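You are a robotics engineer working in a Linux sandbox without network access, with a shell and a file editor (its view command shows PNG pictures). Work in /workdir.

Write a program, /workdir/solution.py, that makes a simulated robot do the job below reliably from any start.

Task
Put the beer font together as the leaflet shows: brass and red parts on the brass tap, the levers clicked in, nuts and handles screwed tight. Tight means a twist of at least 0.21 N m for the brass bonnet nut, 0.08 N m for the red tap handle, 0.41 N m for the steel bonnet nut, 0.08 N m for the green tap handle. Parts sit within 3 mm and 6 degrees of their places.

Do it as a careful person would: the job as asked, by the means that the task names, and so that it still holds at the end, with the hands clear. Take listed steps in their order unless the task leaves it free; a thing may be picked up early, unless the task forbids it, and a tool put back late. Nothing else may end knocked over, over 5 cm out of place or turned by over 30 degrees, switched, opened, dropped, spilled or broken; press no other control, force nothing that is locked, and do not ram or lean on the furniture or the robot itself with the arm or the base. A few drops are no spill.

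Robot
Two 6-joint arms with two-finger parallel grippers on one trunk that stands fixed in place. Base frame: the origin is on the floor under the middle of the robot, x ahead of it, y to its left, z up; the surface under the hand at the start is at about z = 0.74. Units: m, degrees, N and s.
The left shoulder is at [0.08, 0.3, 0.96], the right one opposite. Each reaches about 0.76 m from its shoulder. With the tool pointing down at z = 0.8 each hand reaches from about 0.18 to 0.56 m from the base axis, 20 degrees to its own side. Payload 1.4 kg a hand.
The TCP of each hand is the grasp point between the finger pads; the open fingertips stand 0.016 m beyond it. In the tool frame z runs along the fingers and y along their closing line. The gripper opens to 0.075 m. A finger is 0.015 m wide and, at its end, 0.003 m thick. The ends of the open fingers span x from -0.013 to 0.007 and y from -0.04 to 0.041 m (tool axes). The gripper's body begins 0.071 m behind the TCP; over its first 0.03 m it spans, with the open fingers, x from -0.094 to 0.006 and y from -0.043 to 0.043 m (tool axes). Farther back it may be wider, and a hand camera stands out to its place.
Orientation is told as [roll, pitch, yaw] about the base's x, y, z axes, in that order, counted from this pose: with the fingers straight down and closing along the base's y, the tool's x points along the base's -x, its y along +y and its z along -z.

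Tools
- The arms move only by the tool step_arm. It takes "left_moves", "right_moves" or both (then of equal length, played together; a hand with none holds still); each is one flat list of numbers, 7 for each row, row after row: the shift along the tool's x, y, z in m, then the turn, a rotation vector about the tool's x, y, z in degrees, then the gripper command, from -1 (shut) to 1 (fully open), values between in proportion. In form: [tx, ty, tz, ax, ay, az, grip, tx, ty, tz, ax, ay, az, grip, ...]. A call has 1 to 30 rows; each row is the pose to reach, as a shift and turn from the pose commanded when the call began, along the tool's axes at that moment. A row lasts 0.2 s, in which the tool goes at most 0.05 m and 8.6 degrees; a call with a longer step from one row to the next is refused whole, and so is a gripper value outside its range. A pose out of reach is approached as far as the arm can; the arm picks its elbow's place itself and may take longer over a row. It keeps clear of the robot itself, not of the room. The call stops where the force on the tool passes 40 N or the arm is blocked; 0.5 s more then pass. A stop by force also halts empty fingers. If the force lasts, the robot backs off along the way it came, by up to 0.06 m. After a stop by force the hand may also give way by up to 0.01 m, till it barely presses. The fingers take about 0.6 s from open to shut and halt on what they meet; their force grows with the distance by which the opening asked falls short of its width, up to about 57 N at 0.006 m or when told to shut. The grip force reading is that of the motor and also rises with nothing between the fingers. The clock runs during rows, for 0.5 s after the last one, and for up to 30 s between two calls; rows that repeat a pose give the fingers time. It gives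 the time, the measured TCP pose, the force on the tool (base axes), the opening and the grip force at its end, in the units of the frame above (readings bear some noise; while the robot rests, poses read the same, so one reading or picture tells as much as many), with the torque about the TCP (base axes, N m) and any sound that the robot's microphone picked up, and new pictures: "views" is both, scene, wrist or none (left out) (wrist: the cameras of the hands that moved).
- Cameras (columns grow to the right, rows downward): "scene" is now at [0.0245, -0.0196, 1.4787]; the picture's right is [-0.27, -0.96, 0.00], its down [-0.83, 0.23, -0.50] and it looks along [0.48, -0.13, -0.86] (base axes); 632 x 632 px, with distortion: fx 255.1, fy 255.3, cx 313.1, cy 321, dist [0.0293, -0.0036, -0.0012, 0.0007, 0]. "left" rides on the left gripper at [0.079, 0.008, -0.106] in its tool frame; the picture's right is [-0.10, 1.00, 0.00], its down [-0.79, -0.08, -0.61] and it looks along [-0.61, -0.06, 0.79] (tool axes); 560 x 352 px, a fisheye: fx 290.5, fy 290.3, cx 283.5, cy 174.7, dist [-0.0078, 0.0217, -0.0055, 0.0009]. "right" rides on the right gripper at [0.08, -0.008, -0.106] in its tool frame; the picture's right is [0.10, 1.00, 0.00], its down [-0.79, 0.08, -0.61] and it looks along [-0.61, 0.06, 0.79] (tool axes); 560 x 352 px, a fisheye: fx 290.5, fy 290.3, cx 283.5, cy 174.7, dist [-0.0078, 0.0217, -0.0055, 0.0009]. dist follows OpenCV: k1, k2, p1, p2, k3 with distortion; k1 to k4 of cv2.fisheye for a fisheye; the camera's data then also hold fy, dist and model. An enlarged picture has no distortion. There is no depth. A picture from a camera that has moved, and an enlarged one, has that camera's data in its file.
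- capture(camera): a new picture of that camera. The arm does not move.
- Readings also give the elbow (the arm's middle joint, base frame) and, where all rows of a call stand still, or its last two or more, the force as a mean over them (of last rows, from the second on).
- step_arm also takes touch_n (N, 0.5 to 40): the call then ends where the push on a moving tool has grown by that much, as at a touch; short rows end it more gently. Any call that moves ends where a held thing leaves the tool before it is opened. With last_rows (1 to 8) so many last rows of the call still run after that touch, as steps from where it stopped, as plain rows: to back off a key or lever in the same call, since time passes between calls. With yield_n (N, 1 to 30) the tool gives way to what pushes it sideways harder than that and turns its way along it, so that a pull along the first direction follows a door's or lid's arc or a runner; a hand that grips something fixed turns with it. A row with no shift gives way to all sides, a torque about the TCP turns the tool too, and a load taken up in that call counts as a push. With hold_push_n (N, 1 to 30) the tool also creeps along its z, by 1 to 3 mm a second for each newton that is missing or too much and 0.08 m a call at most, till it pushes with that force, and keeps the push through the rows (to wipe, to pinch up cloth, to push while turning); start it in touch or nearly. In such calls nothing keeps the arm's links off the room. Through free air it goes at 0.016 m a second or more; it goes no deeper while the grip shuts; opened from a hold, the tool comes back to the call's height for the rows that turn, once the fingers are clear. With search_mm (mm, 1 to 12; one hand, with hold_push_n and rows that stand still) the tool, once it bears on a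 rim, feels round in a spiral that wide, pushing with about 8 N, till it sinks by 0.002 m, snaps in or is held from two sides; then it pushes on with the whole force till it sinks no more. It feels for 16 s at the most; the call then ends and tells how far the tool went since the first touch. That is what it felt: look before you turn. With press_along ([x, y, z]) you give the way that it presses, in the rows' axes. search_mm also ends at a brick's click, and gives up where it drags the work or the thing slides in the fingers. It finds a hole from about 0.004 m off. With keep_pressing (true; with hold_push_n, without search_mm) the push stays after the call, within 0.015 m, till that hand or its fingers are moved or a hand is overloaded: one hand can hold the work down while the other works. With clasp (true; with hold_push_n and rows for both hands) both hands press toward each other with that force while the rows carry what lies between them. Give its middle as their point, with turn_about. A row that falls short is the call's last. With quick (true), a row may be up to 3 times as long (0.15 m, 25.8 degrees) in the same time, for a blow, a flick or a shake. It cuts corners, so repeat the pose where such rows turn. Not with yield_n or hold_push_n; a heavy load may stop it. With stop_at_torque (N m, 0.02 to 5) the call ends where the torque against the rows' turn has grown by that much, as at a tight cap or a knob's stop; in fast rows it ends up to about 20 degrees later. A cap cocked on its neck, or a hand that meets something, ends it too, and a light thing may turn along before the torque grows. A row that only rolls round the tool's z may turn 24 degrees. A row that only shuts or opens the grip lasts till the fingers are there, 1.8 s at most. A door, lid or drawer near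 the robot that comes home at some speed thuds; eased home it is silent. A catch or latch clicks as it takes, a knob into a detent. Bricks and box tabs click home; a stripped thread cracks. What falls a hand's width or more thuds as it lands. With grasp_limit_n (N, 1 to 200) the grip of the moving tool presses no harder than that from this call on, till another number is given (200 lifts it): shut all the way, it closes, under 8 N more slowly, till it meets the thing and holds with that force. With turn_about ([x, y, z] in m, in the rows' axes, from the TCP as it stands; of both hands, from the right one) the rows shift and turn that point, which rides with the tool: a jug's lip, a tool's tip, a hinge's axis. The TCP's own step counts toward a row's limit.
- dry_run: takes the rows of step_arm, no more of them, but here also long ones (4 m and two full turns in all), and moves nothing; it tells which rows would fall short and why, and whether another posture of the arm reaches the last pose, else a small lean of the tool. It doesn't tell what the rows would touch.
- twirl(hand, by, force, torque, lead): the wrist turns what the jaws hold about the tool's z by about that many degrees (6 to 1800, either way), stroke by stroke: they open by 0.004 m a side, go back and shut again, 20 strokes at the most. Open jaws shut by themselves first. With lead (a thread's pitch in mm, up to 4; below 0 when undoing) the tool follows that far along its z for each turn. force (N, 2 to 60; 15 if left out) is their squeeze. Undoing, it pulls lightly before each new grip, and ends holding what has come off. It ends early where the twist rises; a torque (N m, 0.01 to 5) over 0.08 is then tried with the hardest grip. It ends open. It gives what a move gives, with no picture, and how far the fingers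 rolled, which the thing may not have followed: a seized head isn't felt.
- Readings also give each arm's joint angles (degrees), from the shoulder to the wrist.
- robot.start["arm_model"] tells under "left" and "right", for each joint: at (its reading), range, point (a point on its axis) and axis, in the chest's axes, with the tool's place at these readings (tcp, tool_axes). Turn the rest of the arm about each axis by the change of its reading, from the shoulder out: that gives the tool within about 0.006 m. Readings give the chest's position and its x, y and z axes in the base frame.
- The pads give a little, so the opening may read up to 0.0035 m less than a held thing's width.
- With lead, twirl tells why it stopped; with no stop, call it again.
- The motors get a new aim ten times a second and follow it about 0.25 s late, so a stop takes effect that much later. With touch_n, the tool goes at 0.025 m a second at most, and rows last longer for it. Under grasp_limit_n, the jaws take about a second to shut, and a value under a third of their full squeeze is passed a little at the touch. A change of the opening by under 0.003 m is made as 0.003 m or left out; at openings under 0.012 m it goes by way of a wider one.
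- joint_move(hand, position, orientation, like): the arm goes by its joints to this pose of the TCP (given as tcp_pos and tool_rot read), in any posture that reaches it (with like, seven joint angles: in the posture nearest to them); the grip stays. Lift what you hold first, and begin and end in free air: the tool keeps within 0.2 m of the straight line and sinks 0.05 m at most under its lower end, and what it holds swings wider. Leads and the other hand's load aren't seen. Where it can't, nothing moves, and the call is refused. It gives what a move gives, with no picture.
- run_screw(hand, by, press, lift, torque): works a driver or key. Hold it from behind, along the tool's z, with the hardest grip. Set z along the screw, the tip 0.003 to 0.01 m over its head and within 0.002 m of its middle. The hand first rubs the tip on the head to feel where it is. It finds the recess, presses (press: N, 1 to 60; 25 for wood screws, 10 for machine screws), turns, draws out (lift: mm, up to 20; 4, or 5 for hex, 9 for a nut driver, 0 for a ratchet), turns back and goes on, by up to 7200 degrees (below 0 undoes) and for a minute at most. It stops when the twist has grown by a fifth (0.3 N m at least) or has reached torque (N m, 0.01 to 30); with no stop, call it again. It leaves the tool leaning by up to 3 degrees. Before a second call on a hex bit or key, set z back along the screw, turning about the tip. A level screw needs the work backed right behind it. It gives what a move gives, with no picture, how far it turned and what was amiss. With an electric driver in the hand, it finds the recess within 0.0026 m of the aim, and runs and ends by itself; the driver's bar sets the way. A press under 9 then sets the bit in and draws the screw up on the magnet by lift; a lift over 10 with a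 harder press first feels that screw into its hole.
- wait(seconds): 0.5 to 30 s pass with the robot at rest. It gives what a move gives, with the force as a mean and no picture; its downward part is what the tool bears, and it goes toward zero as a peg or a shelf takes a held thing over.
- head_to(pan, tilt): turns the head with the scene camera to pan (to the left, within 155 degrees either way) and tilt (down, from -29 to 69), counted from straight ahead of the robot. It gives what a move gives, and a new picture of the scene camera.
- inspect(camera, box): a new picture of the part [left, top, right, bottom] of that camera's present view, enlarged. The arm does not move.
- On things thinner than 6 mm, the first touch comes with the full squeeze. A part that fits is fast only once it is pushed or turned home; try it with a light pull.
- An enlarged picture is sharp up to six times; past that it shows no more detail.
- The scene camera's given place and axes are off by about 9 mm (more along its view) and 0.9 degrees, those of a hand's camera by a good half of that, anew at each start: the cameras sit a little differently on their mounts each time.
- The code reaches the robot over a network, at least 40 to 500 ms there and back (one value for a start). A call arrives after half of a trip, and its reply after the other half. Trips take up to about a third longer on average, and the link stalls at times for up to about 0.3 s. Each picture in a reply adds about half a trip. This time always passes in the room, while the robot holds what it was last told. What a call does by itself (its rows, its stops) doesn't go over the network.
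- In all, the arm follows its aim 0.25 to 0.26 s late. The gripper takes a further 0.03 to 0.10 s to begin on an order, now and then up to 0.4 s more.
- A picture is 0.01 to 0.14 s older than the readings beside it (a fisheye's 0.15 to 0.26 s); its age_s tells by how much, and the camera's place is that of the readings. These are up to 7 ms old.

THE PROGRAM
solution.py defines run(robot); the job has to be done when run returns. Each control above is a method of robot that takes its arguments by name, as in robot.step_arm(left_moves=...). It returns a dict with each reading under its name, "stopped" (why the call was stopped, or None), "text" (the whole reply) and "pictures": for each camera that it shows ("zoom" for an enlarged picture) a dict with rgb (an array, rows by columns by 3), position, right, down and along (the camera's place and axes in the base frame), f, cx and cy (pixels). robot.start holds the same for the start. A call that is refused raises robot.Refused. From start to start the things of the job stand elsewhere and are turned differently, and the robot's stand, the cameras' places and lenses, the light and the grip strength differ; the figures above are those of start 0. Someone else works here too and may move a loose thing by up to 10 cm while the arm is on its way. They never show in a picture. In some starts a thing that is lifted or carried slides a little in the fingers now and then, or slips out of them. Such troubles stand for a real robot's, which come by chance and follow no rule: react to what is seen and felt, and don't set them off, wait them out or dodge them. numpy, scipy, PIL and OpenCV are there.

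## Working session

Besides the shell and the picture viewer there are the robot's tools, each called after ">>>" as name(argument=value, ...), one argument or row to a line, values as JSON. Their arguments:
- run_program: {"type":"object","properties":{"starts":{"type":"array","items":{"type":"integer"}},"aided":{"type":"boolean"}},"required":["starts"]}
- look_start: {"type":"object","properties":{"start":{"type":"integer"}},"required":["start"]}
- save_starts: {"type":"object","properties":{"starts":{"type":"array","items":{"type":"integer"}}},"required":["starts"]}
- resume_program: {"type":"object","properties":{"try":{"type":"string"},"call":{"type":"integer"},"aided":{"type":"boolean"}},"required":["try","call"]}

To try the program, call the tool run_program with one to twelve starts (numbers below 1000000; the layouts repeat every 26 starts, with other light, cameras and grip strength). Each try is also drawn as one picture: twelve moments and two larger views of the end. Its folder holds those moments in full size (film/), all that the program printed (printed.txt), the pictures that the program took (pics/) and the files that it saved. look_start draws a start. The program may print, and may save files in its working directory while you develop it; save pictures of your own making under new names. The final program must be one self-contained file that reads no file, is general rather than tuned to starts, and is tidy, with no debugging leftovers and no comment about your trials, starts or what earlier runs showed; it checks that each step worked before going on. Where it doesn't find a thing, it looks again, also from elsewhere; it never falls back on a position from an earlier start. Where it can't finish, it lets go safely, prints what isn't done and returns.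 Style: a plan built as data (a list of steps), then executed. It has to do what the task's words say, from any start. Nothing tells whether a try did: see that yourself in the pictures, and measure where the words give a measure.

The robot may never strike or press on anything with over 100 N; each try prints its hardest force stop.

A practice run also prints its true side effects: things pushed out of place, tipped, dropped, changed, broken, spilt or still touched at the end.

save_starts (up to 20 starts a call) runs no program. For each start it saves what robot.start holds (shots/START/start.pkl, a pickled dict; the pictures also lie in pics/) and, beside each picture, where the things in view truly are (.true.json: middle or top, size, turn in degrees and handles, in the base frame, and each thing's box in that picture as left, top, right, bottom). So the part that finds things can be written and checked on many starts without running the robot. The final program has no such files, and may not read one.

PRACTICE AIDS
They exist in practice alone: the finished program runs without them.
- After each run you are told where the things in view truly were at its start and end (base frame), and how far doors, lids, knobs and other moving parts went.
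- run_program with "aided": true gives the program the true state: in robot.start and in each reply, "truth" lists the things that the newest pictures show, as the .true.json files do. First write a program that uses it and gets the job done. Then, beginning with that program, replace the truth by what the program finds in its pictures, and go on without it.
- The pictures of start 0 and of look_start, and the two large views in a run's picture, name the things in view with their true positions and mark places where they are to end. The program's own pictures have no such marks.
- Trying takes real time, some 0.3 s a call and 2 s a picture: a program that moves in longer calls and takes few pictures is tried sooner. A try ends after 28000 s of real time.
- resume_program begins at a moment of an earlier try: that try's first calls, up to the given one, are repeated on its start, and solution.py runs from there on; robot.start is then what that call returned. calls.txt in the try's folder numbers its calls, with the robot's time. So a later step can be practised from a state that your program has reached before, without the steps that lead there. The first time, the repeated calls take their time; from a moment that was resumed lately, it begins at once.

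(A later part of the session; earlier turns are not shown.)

```bash
cd /workdir && cat src/h_job.py
```

```text
# ---------------------------------------------------------------------------------------------- the job

PARKED = {'left': pose([0.25, 0.55, 1.0], tool_axes(50 * DEG, 0)), 'right': pose([0.25, -0.55, 1.0], tool_axes(-50 * DEG, 0))}
FINE = (1.2 * MM, 0.5 * MM, 0.2 * MM)
ATTEMPTS = 10


def across(view, point):
    """Axes at a point whose z is a camera's line of sight."""
    return along(point, point - view.position)[:3, :3]


@dataclass
class Hold:
    """A part in a hand. Error is where the hand is seen to be at the tap, less where it is reckoned to be."""
    part: Part
    way: Way
    held: np.ndarray
    error: np.ndarray
    lead: np.ndarray = 0.0
    troubles: int = 0

    @property
    def frame(self):
        return shifted(self.way.hand.tool @ self.held, self.error)

    @property
    def load(self):
        points = apply(self.held, SKINS[self.part.kind][::3])
        return np.c_[points, np.zeros(len(points))]

    def tool_for(self, frame, rise=0.0):
        return shifted(frame @ inverse(self.held), UP * rise - self.error)


class Job:
    """The steps of the plan, and what they share."""

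    def __init__(self, robot):
        self.link = Link(robot)
        self.calibration = Calibration({side: Arm(robot.start, side) for side in PARKED})
        self.hands = [Hand(self.link, side, self.calibration) for side in PARKED]
        self.scene, self.head, self.hold, self.calibrated, self.attempt = Scene(), None, None, False, 0

    # ------------------------------------------------------------------ moving about

    def other(self, hand):
        return self.hands[hand is self.hands[0]]

    def busy(self, hand):
        return self.hold is not None and self.hold.way.hand is hand

    def make_room(self, hand, tools):
        """Park the other arm if it is near any of these poses."""
        other = self.other(hand)
        with_it, without = (hand.clearance(tools, hand.gap, solids) for solids in (other.solids(), []))
        if (with_it < np.minimum(without, 25 * MM)).any() and not self.busy(other):
            self.park(other)

    def travel(self, hand, goal, solids=None, margin=15 * MM):
        """Take a hand, with what it holds, along a free way to a pose."""
        other = self.other(hand)
        solids = self.scene.solids() if solids is None else solids
        load = self.hold.load if self.busy(hand) else None
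        way = hand.route(goal, hand.gap, solids + other.solids(), load, margin)
        if way is None and not self.busy(other) and not self.parked(other):
            way = other.route(PARKED[other.side], other.gap, self.scene.solids() + hand.solids())
            if way is not None:
                unhindered(other.follow(way))
                way = hand.route(goal, hand.gap, solids + other.solids(), load, margin)
        for widening in (20 * MM, 5 * MM):
            if way is None:
                way = hand.route(goal, hand.gap, solids + other.solids(), load, margin / 2, widening)
        if way is None:
            raise Trouble('there is no free way')
        unhindered(hand.follow(way))

    def parked(self, hand):
        return np.linalg.norm((hand.tool - PARKED[hand.side])[:3, 3]) < 40 * MM

    def park(self, *hands):
        for hand in hands:
            if not self.parked(hand):
                self.travel(hand, PARKED[hand.side])

    # ------------------------------------------------------------------ getting to know the bench

    def prepare(self):
        """Find the font, calibrate both arms against the grain of the bench, and find the parts."""
        scene = self.scene
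        if self.head is None:
            for hand in self.hands:
                hand.move(shifted(hand.tool, UP * 0.08), 0.04)
                hand.move(PARKED[hand.side], 0.04)
            self.head = Head(self.link, self.calibration)
        scene.find_font(self.head)
        scene.map_bench(self.head, 1 * MM)
        solids = scene.solids() + [block(scene.font, (-250, -600, 0), (200, 600, 105))]
        for hand in self.hands:
            self.sight_bench_from(hand, calibration_poses(hand, scene, solids + self.other(hand).solids(), 16), solids)
        if not self.calibration.fit(self.head.lens.told):
            self.calibration.sights.clear()
            raise Trouble('the pictures of the hands and of the head disagree')
        self.calibrated = True
        scene.find_font(self.head)
        scene.survey(self.head)

    def sight_bench_from(self, hand, tools, solids, wanted=9):
        """Collect sights of the bench from the first of some poses, the nearest each time, and from more if need be.

        The fingertips are in all of these pictures, and show how the camera sits on the hand.
        """
        waiting, spare, views = list(tools[:wanted]), list(tools[wanted:]), []
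        while waiting:
            tool = waiting.pop(int(np.argmin(abs(hand.joints(np.array(waiting)) - hand.q).sum(1))))
            self.travel(hand, tool, solids, 25 * MM)
            self.link.pause()
            view = hand.look()
            sight = sight_bench(self.scene.bench, view)
            if sight:
                self.calibration.sights.append((hand.side, hand.q, view, *sight))
                view.frame, view.screens = hand.mount, []
                views.append(view)
            elif spare:
                waiting.append(spare.pop(0))
        self.travel(hand, PARKED[hand.side], solids, 25 * MM)
        if len(views) < 6:
            raise Trouble(f'the {hand.side} camera sees too little of the bench')
        tips, _ = fit(views, fingertips(hand.gap), np.eye(4), freedom((4, 4, 5), axes=hand.mount[:3, :3]), blurs=(2.5 * MM, 1 * MM, 0.3 * MM), pull=0.001)
        self.calibration.tips[hand.side] = hand.mount, (inverse(hand.mount) @ tips)[:3, 3]

    # ------------------------------------------------------------------ on the bench

    def overlook(self, spot, distance, slope, without=()):
        """Bring a hand's camera to bear on a spot of the bench. Returns that hand, or None."""
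        self.park(*self.hands)
        for hand in self.hands[::1 if spot[1] > 0 else -1]:
            tool, merit = overlook_pose(hand, spot, self.scene.solids(without) + self.other(hand).solids(), distance, slope)
            if merit > 0.25:
                hand.open(FULL_GAP)
                self.travel(hand, tool)
                self.link.pause()
                return hand
        return None

    def look_again(self, part):
        """Search the bench with the hands' cameras for a part that the head doesn't find."""
        scene, part.upset, found = self.scene, True, []
        for side in (0.16, -0.16, 0.4, -0.4):
            spot = apply(scene.font, [-0.02, side, 0])
            hand = self.overlook(spot, 0.36, 75 * DEG)
            if hand is None:
                continue
            views = [hand.look(spot + [x, y, 0], 0.13) for x in (-0.1, 0.1) for y in (-0.1, 0.1)]
            found += scene.lying_loose(part, BenchMap(views, spot, (0.21, 0.21), 0.8 * MM, scene.area()))
            if part.choose(found, 0.55):
                return
        if not part.choose(found, 0.25):
            part.misses = ()
            raise Trouble('it is not found')

    def spot_on_bench(self, hand, part, frame):
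        """The pose of a part that lies under a hand, near a guess."""
        self.link.pause()
        middle = MIDDLES[part.kind]
        view = hand.look(apply(frame, middle), 0.025 + middle[2])
        ray = unit(apply(frame, middle) - view.position)
        side = unit(np.cross(UP, ray))
        up = np.cross(ray, side)
        deep = np.array([1, 1, 0.2]) * up
        ways = [np.r_[MM * way, 0, 0, 0] for way in (3.5 * side, 3 * deep / (deep @ up), (5 if part.kind == 'badge' else 1.5) * ray)]

        def fit_from(guess):
            turns = [3 * DEG * UP, (2 - 2 * part.squat) * DEG * guess[:3, 1]] if abs(guess[2, 2]) < 0.7 else []
            rows = ways + [np.r_[0, 0, 0, turn] for turn in turns if turn.any()]
            return fit([view], part.shape, guess, rows, middle, (1.4 * MM, 0.6 * MM, 0.25 * MM), cover=self.scene.things([part]), pull=0.008)

        fits = [fit_from(frame)]
        part.upset |= fits[0][1] < 0.5
        fits += map(fit_from, look_alikes(part, frame))
        found, score = max(fits, key=lambda item: item[1] + 0.03 * (item is fits[0]))
        if score < 0.26:
            part.refute()
            raise Trouble('it is not where it was seen')
        return found

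    def look_closely(self, part):
        """See from near by which way up a part lies."""
        hand = self.overlook(part.middle, 0.2, 45 * DEG, [part])
        if hand is not None:
            self.scene.settle(part, self.spot_on_bench(hand, part, part.frame), hand.camera(hand.tool)[:3, 3])

    def fetch(self, part):
        """Pick a part up, unless it turns out to lie otherwise than its grip was chosen for."""
        if part.frame is None:
            self.look_again(part)
        if part.upset and part.squat:
            self.look_closely(part)
        way = Planner(self.hands, self.scene, part, self.attempt).way()
        if not way.merit:
            part.refute()
            raise Trouble('no hand can take it')
        hand, grip = way.hand, way.grip
        part.tried += ((hand, grip),)
        rise = HOVER * upward(way.source @ grip.tool)
        hand.open(grip.opening)
        self.make_room(hand, shifted(way.source @ grip.tool, [0 * rise, rise]))
        self.travel(hand, shifted(way.source @ grip.tool, rise))
        for _ in range(3):
            hand.come_down(shifted(way.source @ grip.tool, rise))
            frame = self.spot_on_bench(hand, part, way.source)
            if np.linalg.norm(rotation_vector(frame[:3, :3] @ way.source[:3, :3].T)) > 25 * DEG:
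                self.scene.settle(part, frame, hand.camera(hand.tool)[:3, 3])
                return
            change, way.source = np.linalg.norm(apply(frame - way.source, grip.tool[:3, 3])), frame
            if change < 4 * MM:
                break
        goal = way.source @ grip.tool
        hand.come_down(shifted(goal, 0.6 * rise), hand.lead)
        hand.move(goal, 8 * MM)
        if np.linalg.norm((hand.tool - goal)[:3, 3]) > 2 * MM and hand.reading('contact_force')[2] < 8:
            hand.move(goal)
        self.grasp(part, way, way.source)
        hand.move(shifted(hand.tool, UP * 40 * MM), 8 * MM)
        self.check_hold()

    def grasp(self, part, way, frame):
        """Close the fingers on a part that is in a pose."""
        hand, grip, part.touched = way.hand, way.grip, True
        hand.squeeze(FITTINGS[part.kind].squeeze)
        if abs(hand.gap - grip.width) > 5 * MM:
            part.refute()
            raise Trouble('the fingers did not close on it')
        held = shifted(inverse(grip.tool), (inverse(hand.tool) @ frame @ grip.tool)[:3, 3] * [1, 0, 1])
        part.frame, part.tried, self.hold = None, (), Hold(part, way, held, np.zeros(3))

    def check_hold(self):
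        hold = self.hold
        if abs(hold.way.hand.gap - hold.way.grip.width) > 5 * MM:
            self.hold, hold.part.upset = None, True
            raise Trouble('it slipped from the fingers')

    def lay_down(self, frame):
        """Set the held part down on the bench in a pose, and let it come to rest between the fingers."""
        hold = self.hold
        hand, part = hold.way.hand, hold.part
        hold.error = np.zeros(3)
        goal = hold.tool_for(frame, 0.5 * MM)
        above = shifted(goal, UP * HOVER)
        self.make_room(hand, np.array([goal, above]))
        self.travel(hand, above)
        hand.come_down(above)
        self.check_hold()
        hand.move(goal, 6 * MM)
        part.frame, part.way, self.hold = frame, None, None
        hand.open(hold.way.grip.width + 4 * MM)
        self.link.pause()
        hand.open(hold.way.grip.opening)
        hand.move(shifted(hand.tool, HOVER * upward(hand.tool)), 10 * MM)

    # ------------------------------------------------------------------ at the tap

    def post_spotter(self, hand, part, frame):
        """Bring the idle hand's camera to bear on a part at the tap. Returns that hand, or the head if it can't."""
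        spotter = self.other(hand)
        tool = spotter_pose(spotter, hand, self.scene, part, frame, self.attempt)
        if tool is None:
            return self.head
        if not np.allclose(tool, spotter.tool):
            self.travel(spotter, tool, margin=20 * MM)
        return spotter

    def register(self, view, part, frame):
        """Shift a picture's camera till the tap appears where it is reckoned to be. The part covers some of it."""
        mount, shape = self.scene.mount(part), self.scene.stack(part)
        cover = [(part.shape, frame)] + self.scene.things_round(part)
        axes, grid = across(view, mount[:3, 3]), np.array(list(itertools.product(np.arange(-9, 9.1, 0.6), repeat=2)))
        guesses = shifted(mount, grid * MM @ axes.T[:2])
        match = Match(view, shape, mount, 1.5 * MM, cover)
        scores = match.score(guesses, 0.6 * MM) - 0.0005 * (grid ** 2).sum(1)
        found, score = fit([view], shape, guesses[scores.argmax()], freedom((0.4, 0.4, 2), (0, 0, 0.5), axes), blurs=FINE[1:], cover=cover)
        if score < 0.2 or match.weights.sum() < 15:
            raise Trouble('the tap is not clearly in sight')
        shift = axes[:, :2] @ axes.T[:2] @ (mount - found)[:3, 3]
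        view.shift(shift)
        return shift

    def focus(self, part, frame):
        """The middle and the half size of what a picture of a part at the tap has to show."""
        low = self.scene.mount(part)[:3, 3] - UP * 30 * MM
        high = frame[:3, 3] + UP * max(min(2 * MIDDLES[part.kind][2], 60 * MM), low[2] + 68 * MM - frame[2, 3])
        return (low + high) / 2, 0.5 * (high - low)[2] + 12 * MM

    def observe(self, spotter, size=1.5):
        """See where the held part is against its place on the tap; size is how far off the hand may be, in millimetres.

        The hand's own camera tells two directions, and the spotter's the one along the first one's line of sight.
        Between the flat pads the part can only slide or swing, which is believed if it fits clearly better.
        """
        hold, scene = self.hold, self.scene
        hand, part = hold.way.hand, hold.part
        self.link.pause()
        self.check_hold()
        own, side = (eye.look(*self.focus(part, hold.frame)) for eye in (hand, spotter))
        own.shift(hold.error)
        hold.error = hold.error + self.register(own, part, hold.frame)
        side.screens = screens = hand.screens(shifted(hand.tool, hold.error))
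        self.register(side, part, hold.frame)
        side.screens = screens
        pinch, fits = UP * apply(hold.way.grip.tool, [0, 0, 9 * MM])[2], []
        deeper = freedom((0, 0, size), axes=across(own, scene.mount(part)[:3, 3]))
        for slide, swing, blurs in ((0.4, (0.6, 0.8, 0.6), FINE), (2.5, (1.5, 6, 1.5), (2 * MM, *FINE))):
            ways = [np.r_[freedom((slide, 0, slide), swing, hand.tool[:3, :3]), share * deeper] for share in (0, 1)]
< truncated lines 316-322 >
...d.way.target) @ frame

    def line_up(self, spotter):
        """Bring the held part upright and in line, just over where it enters."""
        hold = self.hold
        hand, fitting, leads = hold.way.hand, FITTINGS[hold.part.kind], []
        for _ in range(4):
            hand.come_down(hold.tool_for(hold.way.target, fitting.entry + 4 * MM), np.mean(leads or [hold.lead], 0))
            leads.append(hand.lead)
            seen = self.observe(spotter)
            if np.linalg.norm(apply(seen, UP * fitting.hole)[:2]) < 0.8 * MM and seen[2, 2] > np.cos(2.5 * DEG):
                break

    def lower(self, height, step):
        """Take the held part straight down to a height over the tap."""
        hold = self.hold
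        hold.way.hand.move(shifted(hold.way.hand.tool, UP * (height - (hold.frame - hold.way.target)[2, 3])), step)

    def thread_on(self, spotter):
        """Lower the held part till it has entered, lining it up anew whenever it is held up."""
        hold = self.hold
        hand, fitting = hold.way.hand, FITTINGS[hold.part.kind]
        for attempt in range(5):
            self.line_up(spotter)
            self.lower(fitting.entry - 5 * MM, 2 * MM)
            seen = self.observe(spotter)
            if seen[2, 3] > fitting.entry - 2.5 * MM and np.linalg.norm(apply(seen, UP * fitting.hole)[:2]) < 2.5 * MM:
                hand.press(wiggle(2, 2 + attempt / 2))
                seen = self.observe(spotter)
            if seen[2, 3] < fitting.entry - 2.5 * MM:
                return
        raise Trouble('it does not go on')

    def slide_home(self, spotter):
        """Take a part that has entered down to where it is let go."""
        fitting = FITTINGS[self.hold.part.kind]
        for attempt in range(3):
            self.lower(fitting.release, 4 * MM)
            if attempt:
                self.hold.way.hand.press(wiggle(2, 1 + attempt))
            if self.observe(spotter)[2, 3] < fitting.release + 2 * MM:
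                self.let_go()
                return
        raise Trouble('it does not go all the way on')

    def click_in(self):
        """Push a lever that has entered home till it snaps. If nothing is heard, it has to stand a pull."""
        self.link.sounds.clear()
        self.lower(FITTINGS['lever'].seat, 4 * MM)
        for force in (6, 10, 14, 18, 22):
            if 'snap' not in ' '.join(self.link.sounds):
                self.hold.way.hand.press(wiggle(force, 1.5))
        if 'snap' in ' '.join(self.link.sounds):
            self.let_go()
        else:
            self.lift_off()
        if self.hold is not None:
            raise Trouble('it does not click in')

    def let_go(self):
        """Leave the held part on the tap."""
        hold, self.hold = self.hold, None
        hand, part = hold.way.hand, hold.part
        part.frame, part.fitted = shifted(hold.way.target, UP * resting_height(part)), True
        hand.open(hold.way.grip.width + 16 * MM)
        hand.move(hand.tool @ RETREAT, 10 * MM)

    def lift_off(self):
        """Raise the held part clear of the tap if it is on it. If it doesn't come along, it is left there."""
        hold = self.hold
        hand, below = hold.way.hand, (hold.way.target - hold.frame)[:3, 3] + UP * FITTINGS[hold.part.kind].ready
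        if hold.way.to_tap and np.linalg.norm(below[:2]) < 20 * MM and below[2] > 0:
            start, aim = hand.tool, hand.arm.solve(hand.aim)
            hand.follow(line(start, shifted(start, UP * below[2]), 4 * MM), hand.lead)
            if (hand.tool - start)[2, 3] < below[2] - 18 * MM:
                hand.send([aim])
                self.let_go()

    def put_on(self):
        """Carry the held part to its tap, put it on, let go and see that it is there."""
        hold = self.hold
        hand, part, target, fitting = hold.way.hand, hold.part, hold.way.target, FITTINGS[hold.part.kind]
        ready = hold.tool_for(target, fitting.ready)
        self.make_room(hand, np.array([ready, hold.tool_for(target, fitting.release) @ RETREAT]))
        part.way = hold.way
        self.travel(hand, shifted(ready, UP * 8 * MM))
        hand.come_down(ready)
        hold.lead = hand.lead
        self.check_hold()
        spotter = self.post_spotter(hand, part, hold.frame)
        self.observe(spotter, 3)
        self.thread_on(spotter)
        if part.kind == 'lever':
            self.click_in()
        else:
            self.slide_home(spotter)
        self.confirm(part, [hand, spotter], resting_height(part))

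    def height_on_tap(self, part, eyes, lowest, highest):
        """How high a part is seen on its tap, and how well it fits the pictures there."""
        mount, views, fits = self.scene.mount(part), [], []
        self.link.pause()
        for eye in eyes:
            views.append(eye.look(*self.focus(part, shifted(mount, UP * highest))))
            views[-1].screens += [screen for hand in self.hands if hand is not eye for screen in hand.screens(hand.tool)]
            self.register(views[-1], part, shifted(mount, UP * lowest))
        for height in np.arange(lowest, highest, 2 * MM):
            ways = freedom((0.4, 0.4, 0.5), (1.5, 1.5, 0))
            fits.append(fit(views, part.shape, shifted(mount, UP * height), ways, blurs=FINE[1:], cover=[(self.scene.stack(part), mount)] + self.scene.things_round(part)))
        found, score = max(fits, key=lambda item: item[1] + 0.04 * (item is fits[0]))
        return (found - mount)[2, 3], score

    def confirm(self, part, eyes, height):
        seen, score = self.height_on_tap(part, eyes, height, height + 9 * MM)
        if score < 0.15 or seen > height + 2 * MM:
            raise Trouble('it is not seen in its place')
        part.way = None

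    def look_on_tap(self, part):
        """After a mishap at the tap, see whether the part is on it. If it may not be home, take hold of it again."""
        way, fitting, rest = part.way, FITTINGS[part.kind], resting_height(part)
        hand, tool = way.hand, way.target @ way.grip.tool
        hand.open(way.grip.width + 16 * MM)
        self.travel(hand, shifted(tool, UP * fitting.entry) @ RETREAT)
        eyes = [hand, self.post_spotter(hand, part, shifted(way.target, UP * rest))]
        height, score = self.height_on_tap(part, eyes, rest, fitting.entry + 3 * MM)
        if score > 0.36 or part.fitted:
            part.frame = shifted(way.target, UP * height)
            part.fitted = height < rest + 2 * MM and (part.fitted or part.kind != 'lever')
            if not part.fitted:
                hand.move(shifted(tool, UP * height) @ RETREAT)
                hand.move(shifted(tool, UP * height), 10 * MM)
                self.grasp(part, way, part.frame)
                self.lift_off()
        part.way = None

    def fit(self, kind, tap):
        """Put a part on its tap, if need be by way of a spot on the bench where it can be gripped anew."""
        part = self.scene.parts[kind, tap]
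        if part.way is not None and self.hold is None:
            self.look_on_tap(part)
        for _ in range(12):
            if part.fitted:
                return
            if self.hold is None:
                self.fetch(part)
            elif self.hold.way.to_tap:
                self.put_on()
            else:
                self.lay_down(self.hold.way.target)
        raise Trouble('there is no good grip on it')

    # ------------------------------------------------------------------ screwing

    def embrace(self, part):
        """Bring open fingers round a part on its tap, and see from both ends of their stroke where its axis is.

        Returns the hand, its poses along the stroke, a point on the axis, and the lead that makes up for the arm's sag.
        """
        mount = self.scene.mount(part)[:3, 3]
        hand, held, headings = stroke_plan(self.hands, self.scene, part)
        arc = pose(part.frame[:3, 3], about(2, headings)) @ held
        hand.open(THREADS[part.kind, part.tap].width + 22 * MM)
        self.make_room(hand, arc)
        self.travel(hand, arc[0] @ RETREAT)
        unhindered(hand.follow(shifted(line(hand.tool, arc[0], 10 * MM), UP * 2 * MM)))
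        rows, shifts, leads = [], [], []
        for way in (arc, arc[::-1]):
            unhindered(hand.follow(shifted(way, UP * 2 * MM)))
            self.link.pause()
            view = hand.look(*self.focus(part, part.frame))
            rows.append(across(view, mount).T[:2])
            shifts.append(rows[-1] @ self.register(view, part, part.frame))
            leads.append(hand.lead)
        error = np.linalg.lstsq(np.concatenate(rows + [0.2 * np.eye(3)]), np.concatenate(shifts + [np.zeros(3)]), rcond=None)[0]
        return hand, shifted(arc, -error - UP * (part.frame[2, 3] - mount[2])), mount - error, np.mean(leads, 0)

    def screw(self, kind, tap):
        """Run a part down its thread stroke by stroke, backing it off if it jams on the way, and tighten it."""
        part, fitting, thread = self.scene.parts[kind, tap], FITTINGS[kind], THREADS[kind, tap]
        hand, arc, centre, lead = self.embrace(part)
        mount, depth = self.scene.mount(part), fitting.release - fitting.seat
        angles = np.linalg.norm(rotation_vector(inverse(arc[0])[:3, :3] @ arc[:, :3, :3]), axis=1)
        sink = depth * angles / (2 * np.pi * thread.turns)
        height, twists, jams = (part.frame - mount)[2, 3], [], 0
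        for count in range(int(2 * depth / sink[-1]) + 4):
            stroke = shifted(arc, UP * (height - sink[:, None] - (count < 2) * 1.5 * MM))
            stop = self.turn(hand, thread, stroke, lead)
            height = max(height - sink[np.linalg.norm(stroke - hand.tool, axis=(1, 2)).argmin()], fitting.seat)
            part.frame = shifted(mount, UP * height)
            jams = jams + 1 if stop and height > fitting.seat + 0.4 * depth else 0
            if jams == 2:
                self.turn(hand, thread, stroke[::-1], lead)
                height, jams = min(height + sink[-1], fitting.release), 0
            elif height == fitting.seat or stop and not jams:
                squeeze = thread.squeezes[min(len(twists) + 1, len(thread.squeezes) - 1)]
                twists.append(self.tighten(hand, thread, squeeze, shifted(arc[0], UP * height), centre, lead))
                if twists[-1] > thread.aim or len(twists) > 2 and min(twists[-2:]) > thread.needed + 0.1:
                    break
        else:
            raise Trouble('it does not get tight')
        hand.move(hand.tool @ RETREAT, 10 * MM)
        self.confirm(part, [hand, self.post_spotter(hand, part, part.frame)], fitting.seat)
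        print(f'The {part} stood a twist of {max(twists):.2f} N m.')

    def turn(self, hand, thread, stroke, lead):
        """One quick stroke with a light grip. Returns whether the twist cut it short."""
        unhindered(hand.follow(stroke[0], lead))
        hand.squeeze(thread.squeezes[0])
        if abs(hand.gap - thread.width) > 5 * MM:
            raise Trouble('the fingers did not close on it')
        stop = hand.follow(stroke[1:], lead, stop_at_torque=thread.stop)
        hand.open(thread.width + 12 * MM)
        return bool(stop)

    def tighten(self, hand, thread, squeeze, tool, centre, lead):
        """Turn on in small steps with a firm grip. Returns the greatest twist that was read over two steps running."""
        unhindered(hand.follow(tool, lead))
        hand.squeeze(squeeze)
        before = greatest = 0.0
        for angle in np.radians(range(3, 43, 3)):
            stop = hand.follow([turned(tool, centre, about(2, -angle))] * 2, lead)
            twist = (hand.reading('wrist_torque') + np.cross(hand.tool[:3, 3] - centre, hand.reading('contact_force')))[2]
            before, greatest = twist, max(greatest, min((before + twist) / 2, before + 0.1))
            if stop or greatest > thread.aim:
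                break
        hand.open(thread.width + 14 * MM)
        return greatest

    # ------------------------------------------------------------------ the whole

    def finish(self):
        self.park(*self.hands)

    def bear(self, action, *arguments):
        """Do something; returns the trouble that it ran into, or None."""
        try:
            action(*arguments)
        except Exception as trouble:
            return trouble
        return None

    def withdraw(self, hand):
        """Open a hand that carries nothing, and take it away."""
        if hand.grip == -1 and not self.busy(hand):
            hand.open(hand.gap + 16 * MM)
        if not self.parked(hand) and hand.clearance(hand.tool[None], hand.gap, self.scene.solids())[0] < 15 * MM:
            hand.move(hand.tool @ RETREAT, 10 * MM)

    def recover(self, giving_up):
        """Get ready for another attempt: keep a held part once; otherwise put it back, clear the view and look anew."""
        if self.hold is not None:
            self.bear(self.lift_off)
        if self.hold is not None:
            self.hold.troubles += 1
            if self.hold.troubles == 1 and not giving_up:
                return
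            self.hold.part.upset = True
            self.bear(self.lay_down, self.hold.way.source)
        for action in (self.withdraw, self.park, self.park) if self.scene.font is not None else ():
            for hand in self.hands:
                self.bear(action, hand)
        if self.calibrated and not giving_up:
            self.bear(self.scene.survey, self.head)

    def execute(self, plan):
        for done, (action, *arguments) in enumerate(plan):
            for self.attempt in range(ATTEMPTS):
                trouble = self.bear(getattr(self, action), *arguments)
                if trouble is None:
                    break
                print(f'{describe(action, *arguments)}: {trouble}')
                self.recover(self.attempt == ATTEMPTS - 1)
            else:
                print('Not done: ' + '; '.join(describe(*step) for step in plan[done:]))
                return
        print('The beer font is put together.')


def resting_height(part):
    """Where a part comes to rest on its tap when it is let go."""
    return FITTINGS[part.kind].release if part.screwed else FITTINGS[part.kind].seat


def wiggle(down, sideways):
    """Forces that push down while they circle twice."""
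    angles = np.linspace(0, 4 * np.pi, 9)
    circles = np.c_[sideways * np.cos(angles), sideways * np.sin(angles), np.full(9, -down)]
    return [(0, 0, -down), *circles, (0, 0, -down)]


def describe(action, *part):
    return f'{action} the {Part(*part)}' if part else action


TAP_STEPS = [
    ('fit', 'lever'),
    ('fit', 'ring'),
    ('fit', 'nut'),
    ('screw', 'nut'),
    ('fit', 'collar'),
    ('fit', 'handle'),
    ('screw', 'handle'),
]
PLAN = [
    ('prepare',),
    ('fit', 'badge', 'brass'),
    ('fit', 'badge', 'steel'),
    *[(action, kind, tap) for tap in ('brass', 'steel') for action, kind in TAP_STEPS],
    ('finish',),
]


def run(robot):
    Job(robot).execute(PLAN)
```

View /workdir/pics/a.png

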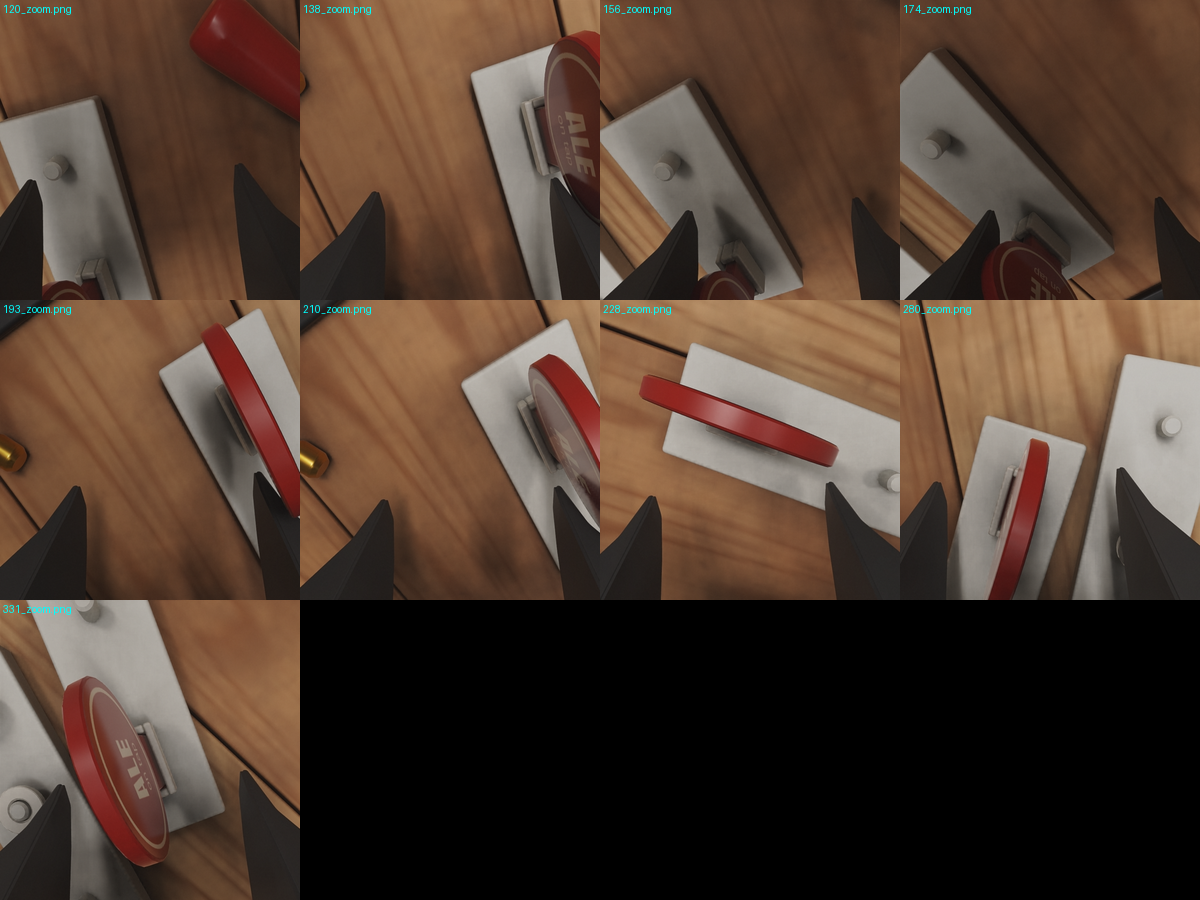

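```bash
cd /workdir && cat src/f_scene.py && cat src/e_models.py
```

```text
# ---------------------------------------------------------------------------------------------- the scene

SKINS = {kind: skin(shape) for kind, shape in SHAPES.items()}
MIDDLES = {kind: UP * points[:, 2].max() / 2 for kind, points in SKINS.items()}


# How far from upright each kind of part may rest, in degrees; the usual way comes first.
TILTS = {'badge': (90,), 'lever': (94, 72, 116), 'ring': (0,), 'nut': (0, 90, 180), 'collar': (0, 90, 180), 'handle': (87, 72, 104)}


def stances(kind, tilts):
    """The poses in which a part rests on the bench or leans on something at these tilts, centred over the origin."""
    axes = np.array([about(2, yaw * DEG) @ about(1, tilt * DEG) for tilt in tilts for yaw in range(0, 360, 12 if tilt % 180 else 360)])
    frames = pose(-axes @ MIDDLES[kind], axes)
    return shifted(frames, UP * (TABLE - apply(frames, SKINS[kind])[..., 2:].min(1)))


def standing(yaws, lean=0):
    return pose(UP * TABLE, about(2, np.radians(yaws)) @ about(1, lean))


@dataclass(eq=False)
class Part:
    """One of the twelve parts. Its frame is None while its place isn't known or it is in a hand."""
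    kind: str
    tap: str
    frame: np.ndarray = None
    fitted: bool = False
    touched: bool = False
    upset: bool = False  # it may have fallen over
    misses: tuple = ()   # the places at which a hand could not take it
    tried: tuple = ()    # the pairs of a hand and a grip that set out for it in vain
    way: object = None   # by which it was taken to the tap, till it has been seen in its place there

    @property
    def colour(self):
        if self.kind in ('badge', 'handle'):
            return {'brass': 'red', 'steel': 'green'}[self.tap]
        return 'white' if self.kind == 'ring' else self.tap

    @property
    def shape(self):
        return SHAPES[self.kind]

    @property
    def middle(self):
        return apply(self.frame, MIDDLES[self.kind])

    @property
    def screwed(self):
        return self.kind in ('nut', 'handle')

    @property
    def squat(self):
        """Whether it can stand on its foot, on its head and on its side."""
        return self.kind in ('nut', 'collar')

    @property
    def tilts(self):
        return TILTS[self.kind][:1] if self.squat and not self.upset else TILTS[self.kind]

    def refute(self):
        """Note that it could not be taken where it seemed to be."""
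        self.misses, self.upset = (*self.misses, self.middle), True

    def choose(self, found, least):
        """Take the best of some scored poses, if it is good enough. Each miss counts against its place."""
        def merit(frame, score):
            return score * 0.6 ** sum(np.linalg.norm(apply(frame, MIDDLES[self.kind]) - place) < 15 * MM for place in self.misses)

        best = max(found, key=lambda item: merit(*item), default=None)
        if best is not None and merit(*best) > least:
            self.frame = best[0]
        return self.frame is not None

    def __str__(self):
        return f"{self.tap} tap's ring" if self.kind == 'ring' else f'{self.colour} {self.kind}'


def rested(kind, frame, eye, supports):
    """A pose that looks the same from the eye but rests on the bench or on the supports, or None."""
    marks = np.array([0 * UP, 2 * MIDDLES[kind]])
    places = apply(frame, marks)
    rays = unit(eye - places)
    lifts = np.arange(-36, 45, 0.5) * MM
    if abs(frame[2, 2]) > 0.9 or marks[1, 2] < 30 * MM:
        frames, cost, overlap = shifted(frame, lifts[:, None] * rays[0]), 0, 0.3 * MM
    else:
        low, high = (places[k] + lift.reshape(-1, 1) * rays[k] for k, lift in enumerate(np.meshgrid(lifts[::4], lifts[::4])))
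        axis = unit(high - low)
        axes = rotation(np.cross(frame[:3, 2], axis)) @ frame[:3, :3]
        frames = pose((low + high) / 2 - axis * MIDDLES[kind][2], axes)
        cost, overlap = 0.3 * abs(np.linalg.norm(high - low, axis=-1) - marks[1, 2]), 1.2 * MM
    table = block(pose(UP * TABLE), (0, -900, -50), (900, 900, 0))
    free = least_distance(frames, SKINS[kind], supports + [table]) > -overlap
    if not free.any():
        return None
    return frames[np.argmin(np.where(free, apply(frames, MIDDLES[kind])[:, 2] + cost, np.inf))]


def look_alikes(part, frame):
    """The poses that a part may really be in when, from afar, it seems to be in this one."""
    middle = apply(frame, MIDDLES[part.kind])
    slid = [shifted(frame, way * 14 * MM * frame[:3, 2]) for way in (1, -1)]
    if part.kind == 'lever':
        return slid + [turned(frame, middle, rotation(np.pi * axis)) for axis in (UP, frame[:3, 0])]
    if part.kind == 'handle':
        return slid
    if part.squat and part.upset:
        return list(shifted(stances(part.kind, part.tilts), [*middle[:2], apply(frame, SKINS[part.kind])[:, 2].min() - TABLE]))
    return []


def distinct(found, apart):
    """Scored poses, the best first, without those that lie close to a better one."""
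    kept = []
    for item in sorted(found, key=lambda item: -item[1]):
        if all(np.linalg.norm((item[0] - other[0])[:3, 3]) > apart for other in kept):
            kept.append(item)
    return kept


def solids_of(things):
    return [piece.solid(frame) for shape, frame in things for piece in shape]


class Scene:
    """Where the font, the leaflet, the holders and the parts are."""

    def __init__(self):
        self.parts = {(kind, tap): Part(kind, tap) for kind in SHAPES for tap in NECKS}
        self.plate = self.font = self.leaflet = self.bench = None
        self.holders = []

    def mount(self, part):
        """The top of the neck or of the socket that takes a part."""
        neck = self.font @ NECKS[part.tap]
        return neck @ SOCKET_FROM_NECK if part.kind == 'badge' else neck

    def stack(self, part):
        """The shape of that socket, or of that tap with the other parts that are on it by now."""
        if part.kind == 'badge':
            return SOCKET
        others = [other for other in self.parts.values() if other.fitted and other.tap == part.tap and other.kind not in ('badge', part.kind)]
        shapes = [raised(other.shape, (other.frame - self.mount(part))[2, 3] / MM) for other in others]
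        return TAP[:4] + SEAM + NECK + [piece for shape in shapes for piece in shape]

    def area(self):
        """The stretch of bench round the font on which the parts lie."""
        return block(self.plate, (FRONT - 13, -563, -100), (WALL, 563, 100))

    def fixtures(self):
        """The shapes and poses of all that stands tall."""
        found = [(TOWER, self.font), (LEAFLET, self.leaflet)]
        for neck in NECKS.values():
            found += [(TAP + NECK, self.font @ neck), (SOCKET, self.font @ neck @ SOCKET_FROM_NECK)]
        return found

    def supports(self):
        """The shapes and poses of the low things that a part may lie on."""
        return [(PLATE, self.plate)] + [(HOLDERS[kind], frame) for kind, frame in self.holders]

    def placed(self, without=()):
        """The shapes and poses of the parts."""
        return [(part.shape, part.frame) for part in self.parts.values() if part.frame is not None and part not in without]

    def things(self, without=()):
        return self.fixtures() + self.supports() + self.placed(without)

    def solids(self, without=()):
        """All that an arm has to keep clear of, with the robot's trunk and what lies beyond the mapped bench."""
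        tops = [((FRONT, -900, -80), (400, 900, 0)), ((-900, 360, -80), (400, 900, 0)), ((-900, -900, -80), (400, -480, 0))]
        tops = [block(self.plate, *corners, kind=Top) for corners in tops]
        tops += [Top(solid.frame, solid.half) for solid in solids_of(self.supports()[:1])]
        return solids_of(self.fixtures() + self.supports()[1:] + self.placed(without)) + tops + [
            block(pose(), (-200, -440, 700), (160, 440, 875)), block(self.font, (WALL, -900, 0), (400, 900, 900)),
            block(self.font, (-400, 600, 0), (200, 900, 100)), block(self.font, (-400, -900, 0), (200, -590, 170))]

    def solids_round(self, part):
        """The same without the neck or socket that takes a part, and without what is on it."""
        mount = self.mount(part)[:3, 3]
        return [solid for solid in self.solids([part]) if np.linalg.norm((solid.frame[:3, 3] - mount)[:2]) > 4 * MM or solid.frame[2, 3] < mount[2] - 20 * MM]

    def things_round(self, part):
        """The shapes and poses of all that may hide that neck or socket."""
        mount = self.mount(part)[:3, 3]
        tall = self.fixtures() + [(other.shape, other.frame) for other in self.parts.values() if other.fitted]
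        return [(shape, frame) for shape, frame in tall if np.linalg.norm((frame[:3, 3] - mount)[:2]) > 4 * MM]

    def wood(self, side):
        """For each place on the bench map, the share of bare wood in a square round it."""
        return cv2.blur(looks_like_wood(self.bench.rgb) * self.bench.seen, (int(side / self.bench.step),) * 2, borderType=cv2.BORDER_CONSTANT)

    def free_spots(self, kind, tilts, count, seed):
        """Some poses in which a part could be laid down on bare wood, at any of these tilts."""
        random, size = np.random.default_rng(seed), 2 * MIDDLES[kind][2]
        places = self.bench.points[self.wood(size + 30 * MM) > 0.9]
        places = places[self.area().distance(places) < -(75 if 90 in tilts else 45) * MM]
        if not len(places):
            return []
        frames = np.stack([random.choice(stances(kind, [tilt]), 600) for tilt in tilts], 1).reshape(-1, 4, 4)[:600]
        frames = shifted(frames, random.choice(places, 600) * [1, 1, 0])
        room = least_distance(shifted(frames, UP * 5 * MM), SKINS[kind][::4], self.solids())
        return frames[room > 15 * MM][:count]

    def map_bench(self, head, step=0.8 * MM):
        tiles = [head.look(apply(self.font, [x, y, 0]), 0.16) for x in (-0.11, 0.1) for y in np.linspace(-0.48, 0.48, 5)]
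        self.bench = BenchMap(tiles, apply(self.font, [-0.025, 0, 0]), (0.235, 0.58), step, self.area())

    def find_font(self, head):
        """Find the font by its base plate and then by its necks, and the leaflet behind it."""
        whole = head.look()
        bench = BenchMap([whole], (0.55, 0), (0.3, 0.45), 2 * MM)
        fits = []
        for guess in search(bench, PLATE, standing([-6, -3, 0, 3, 6]), 'black', 4 * MM, 2)[0]:
            close = head.look(apply(guess, [0.01, 0, 0]), 0.19)
            fits.append(fit([close], PLATE, guess, freedom((4, 4, 0), (0, 0, 2)), blurs=(4 * MM, 2 * MM, 1 * MM), spacing=4 * MM, cover=[(TOWER, guess)]))
        plate, score = max(fits, key=lambda item: item[1], default=(None, 0))
        if score < 0.3:
            raise Trouble('the font is not in sight')
        necks = [Lathe(NECK[0].corners / MM, neck, NECK[0].smooth) for neck in NECKS.values()]
        self.plate = plate
        self.font, _ = fit([head.look(apply(plate, [0.04, 0, 0.236]), 0.13)], necks, plate, freedom((5, 5, 2), (0, 0, 0.3)), blurs=(3 * MM, 1.2 * MM, 0.5 * MM))
        places = np.array(list(itertools.product(np.arange(0.03, 0.16, 0.008), np.arange(-0.5, 0.5, 0.008), [0])))
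        guesses = shifted(standing([-6, -3, 0, 3, 6], LEAFLET_LEAN)[:, None], plate[:3, 3] * [1, 1, 0] + places).reshape(-1, 4, 4)
        scores = Match(whole, LEAFLET, guesses[len(guesses) // 2], 20 * MM).score(guesses, 6 * MM)
        self.leaflet, _ = fit([whole], LEAFLET, guesses[scores.argmax()], freedom((5, 5, 0), (0, 2, 2)), blurs=(5 * MM, 2 * MM), spacing=12 * MM)

    def trust(self, bench, colour, known=()):
        """Weights that take from a bench map what the things found so far account for."""
        out, stands_out = np.ones(bench.rgb.shape, np.float32), colour not in ('steel', 'white')
        for shape, frame in self.supports():
            for piece in shape:
                hull = outline(bench, apply(frame, skin([piece])))
                cv2.fillConvexPoly(out, hull, (*[0.6 if piece is PLATE[1] else 1] * 2, stands_out))
            for pixel in bench.project(apply(frame, visible_edges(shape, frame, bench.position, 2 * MM)[0])):
                cv2.circle(out, np.round(pixel).astype(int), 3, (0.25, 0.25, stands_out), -1)
        for shape, frame in self.fixtures() + list(known):
            for piece in shape:
                hull = outline(bench, apply(frame, skin([piece])))
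                cv2.polylines(cv2.fillConvexPoly(out, hull, 0), [hull], True, 0, 4)
        return out * bench.seen[..., None]

    def find_holders(self):
        self.holders = []
        for kind, shape in HOLDERS.items():
            trust = self.trust(self.bench, 'white', self.supports())
            guesses, _ = search(self.bench, shape, standing(range(-60, 61, 6)), 'white', 3 * MM, 4, trust)
            fits = [fit([self.bench], shape, guess, freedom((2, 2, 0), (0, 0, 3)), blurs=(2 * MM, 0.8 * MM), spacing=3 * MM) for guess in guesses]
            self.holders += [(kind, frame) for frame, score in distinct(fits, 0.05)[:2] if score > 0.3]

    def on_holders(self, part):
        """Scored poses of a ring or a badge where it came: on a holder."""
        found = []
        for frame in (frame @ ON_HOLDER[kind] for kind, frame in self.holders if kind == part.kind):
            if part.kind == 'badge':
                frame, score = fit([self.bench], part.shape, frame, freedom((1, 1, 0), (0, 1, 2)), blurs=(1.5 * MM, 0.6 * MM))
                shares = {colour: painted(self.bench, apply(frame, skin(part.shape[:1])), colour) for colour in ('red', 'green')}
                if shares[part.colour] == max(0.08, *shares.values()):
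                    found.append((frame, 0.6 + score))
            elif (frame[1, 3] > self.font[1, 3]) == (part.tap == 'brass'):
                found.append((frame, 1.0))
        return found

    def lying_loose(self, part, bench):
        """Scored poses at which a bench map shows something like the part."""
        shape, middle = part.shape, MIDDLES[part.kind]
        trust = self.trust(bench, part.colour, self.placed([part]) + [(holder[1:], frame) for holder, frame in self.supports()[1:]])
        blur = np.clip(middle[2] / 12, 1 * MM, 2.4 * MM)
        found = []
        for guess, rough in zip(*search(bench, shape, stances(part.kind, part.tilts), part.colour, blur, 5, trust)):
            lying = abs(guess[2, 2]) < 0.5
            level = along(guess[:3, 3], guess[:3, 2] * [1, 1, 0])[:3, :3] if lying else np.eye(3)
            ways = freedom((0, 2, 3), (4, 0 if part.squat else 6, 0), level) if lying else freedom((2, 2, 0))
            frame, score = fit([bench], shape, guess, ways, middle, (blur, 0.6 * MM))
            frame = rested(part.kind, frame, bench.position, solids_of(self.supports()))
            if frame is not None:
                inside, around = (painted(bench, apply(frame, skin(shape[:1])), part.colour, band) for band in (0, 10))
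                if inside > (0.1 if part.kind == 'badge' else 0.22):
                    found.append((frame, (0.6 * rough + 0.4 * score) * (1 - 0.4 * around)))
        return found

    def settle(self, part, frame, eye):
        """Take a part to rest where it looks like this pose from an eye."""
        part.frame = rested(part.kind, frame, eye, solids_of(self.supports()))
        if part.frame is None:
            raise Trouble('it does not seem to rest on anything')

    def survey(self, head):
        """Find the holders and all parts that aren't on the font yet."""
        loose = [self.parts[kind, tap] for kind in ('badge', 'ring', 'handle', 'nut', 'collar', 'lever') for tap in NECKS]
        loose = sorted((part for part in loose if not part.fitted), key=lambda part: part.upset)
        last_seen = [[] if part.frame is None else [(part.frame, 0.33)] for part in loose]
        for part in loose:
            part.frame = None
        self.map_bench(head)
        self.find_holders()
        for part, before in zip(loose, last_seen):
            held = self.on_holders(part)
            if part.touched and all(np.linalg.norm((frame - last)[:3, 3]) > 12 * MM for frame, _ in held for last, _ in before):
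                held = [(frame, 0.42 * score) for frame, score in held]
            if not part.choose(held, 0.7):
                part.choose(self.lying_loose(part, self.bench) + before + held, 0.3)
        self.bench.fields.clear()


# ---------------------------------------------------------------------------------------------- the things of the job

def at_mm(x=0, y=0, z=0, axis=None):
    return pose(np.array([x, y, z]) * MM) if axis is None else along(np.array([x, y, z]) * MM, axis)


def drum(start, end, radius):
    length = np.linalg.norm(np.subtract(end, start))
    return Lathe([(0, 0), (radius, 0), (radius, length), (0, length)], at_mm(*start, np.subtract(end, start)))


def raised(shape, height):
    """A turned shape, moved along its axis by some millimetres."""
    return [Lathe(piece.corners / MM + [0, height], smooth=piece.smooth) for piece in shape]


def fingertips(gap):
    """The outline of both fingertips as a hand's own camera sees it, in the tool's frame."""
    corners = np.array([(-17.2, 0, 2.2), (-4.7, 0, 16.3), (4.6, 0, 16.1), (6.2, 1.2, 15), (6.6, 2.4, 13.9), (7, 4.55, 0.1), (7, 6.4, -10.4)])
    return [Wire((corners + [0, gap / MM / 2, 0]) * [1, way, 1]) for way in (1, -1)]


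SHAPES = {
    'badge': [Lathe([(0, -3), (25.8, -3), (27.3, -3), (30.8, -3), (30.8, 3), (0, 3)], at_mm(z=52, axis=(1, 0, 0))), Brick((-2.9, -11.9, 0), (2.9, 11.9, 23))],
    'lever': [Lathe([(0, 0), (4.9, 0), (7.5, 3), (7.5, 14), (3.95, 16.6), (3.95, 39.5), (4.4, 40), (4.4, 53), (3.4, 54), (0, 54)], smooth=[3, 4, 5, 6, 7])],
    'ring': [Lathe([(4.8, 0), (11, 0.3), (11, 4.4), (10.4, 5), (5.75, 5), (4.8, 4.2)])],
    'nut': [Lathe([(13, 0), (15.5, 0), (16, 0.5), (16, 17), (15, 18), (5.1, 18), (5.1, 15), (12, 15), (12, 1)], smooth=[1, 7, 8])],
    'collar': [Lathe([(4.9, 0), (10.5, 0), (10.3, 7), (9.9, 8.8), (8.8, 10), (5.4, 10), (4.9, 9.3)], smooth=[2, 3])],
    'handle': [Lathe([(0, 16), (9.35, 16), (9.75, 29), (12.95, 76.5), (12.95, 82), (12.3, 88.5), (10, 93), (6.5, 95), (0, 95)], smooth=range(9)),
               Lathe([(5.8, 0), (9.9, 0.1), (9.9, 16.3), (0, 16.3), (0, 14), (4.75, 14), (4.75, 0.9)], smooth=[5])],
}

# The font's frame lies on the bench, midway below the necks of the two taps.
NECKS = {'brass': at_mm(0, 62, 236), 'steel': at_mm(0, -62, 236)}
SOCKET_FROM_NECK = at_mm(84.5, 0, 16)
NECK = [Lathe([(7.85, -31), (12.8, -31), (12.8, -14.8), (11.8, -14.8), (11.8, -1), (10.85, 0), (8.9, 0), (7.85, -1)], smooth=[0, 1, 3, 4])]
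SOCKET = [Brick((-6.9, -15.6, -18), (6.9, 15.6, 0))]
TAP = [Lathe([(0, -25.3), (6.5, -25), (9.6, -23.3), (11.9, -21.3), (12.85, -18.5), (12.85, 30), (9.6, 30), (9.6, 54), (0, 54)], at_mm(z=-31.2, axis=(1, 0, 0)), range(9)),
       drum((24.8, 0, -31.2), (35, 0, -31.2), 15.75), drum((49.7, 0, -31.2), (56, 0, -31.2), 18.7),
       drum((-17, 0, -33), (-37.7, 0, -46.8), 5.2), drum((-35, 0, -46), (-42, 0, -80), 8)]
SEAM = [Wire([(12.8 * np.cos(a), 12.8 * np.sin(a), 12.8 * abs(np.cos(a)) - 31.1) for a in np.radians(range(0, 361, 15))])]
PLATE = [Brick((-104, -125, 0), (126, 125, 5)), Brick((-96, -112, 5), (13, 112, 23))]
TOWER = [drum((86, 0, 5), (86, 0, 12), 41), drum((86, 0, 5), (86, 0, 205), 28), drum((86, -108, 205), (86, 108, 205), 32)]
FRONT, WALL = -225, 190
LEAFLET = [Brick((0, -210, 0), (3, 210, 306))]
LEAFLET_LEAN = 13.5 * DEG
HOLDERS = {
    'ring': [Brick((-25, -78, 0), (25, 78, 15)), drum((0, 59, 15), (0, 59, 34), 10), drum((0, -50, 15), (0, -50, 25), 4), drum((0, 5, 15), (0, 5, 25), 7)],
    'badge': [Brick((-25, -65, 0), (25, 65, 15)), Brick((-6, -46, 15), (6, -14, 30)), drum((0, 41, 15), (0, 41, 30), 4)],
}
ON_HOLDER = {'ring': at_mm(0, 5, 25), 'badge': at_mm(0, -30, 16)}
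```

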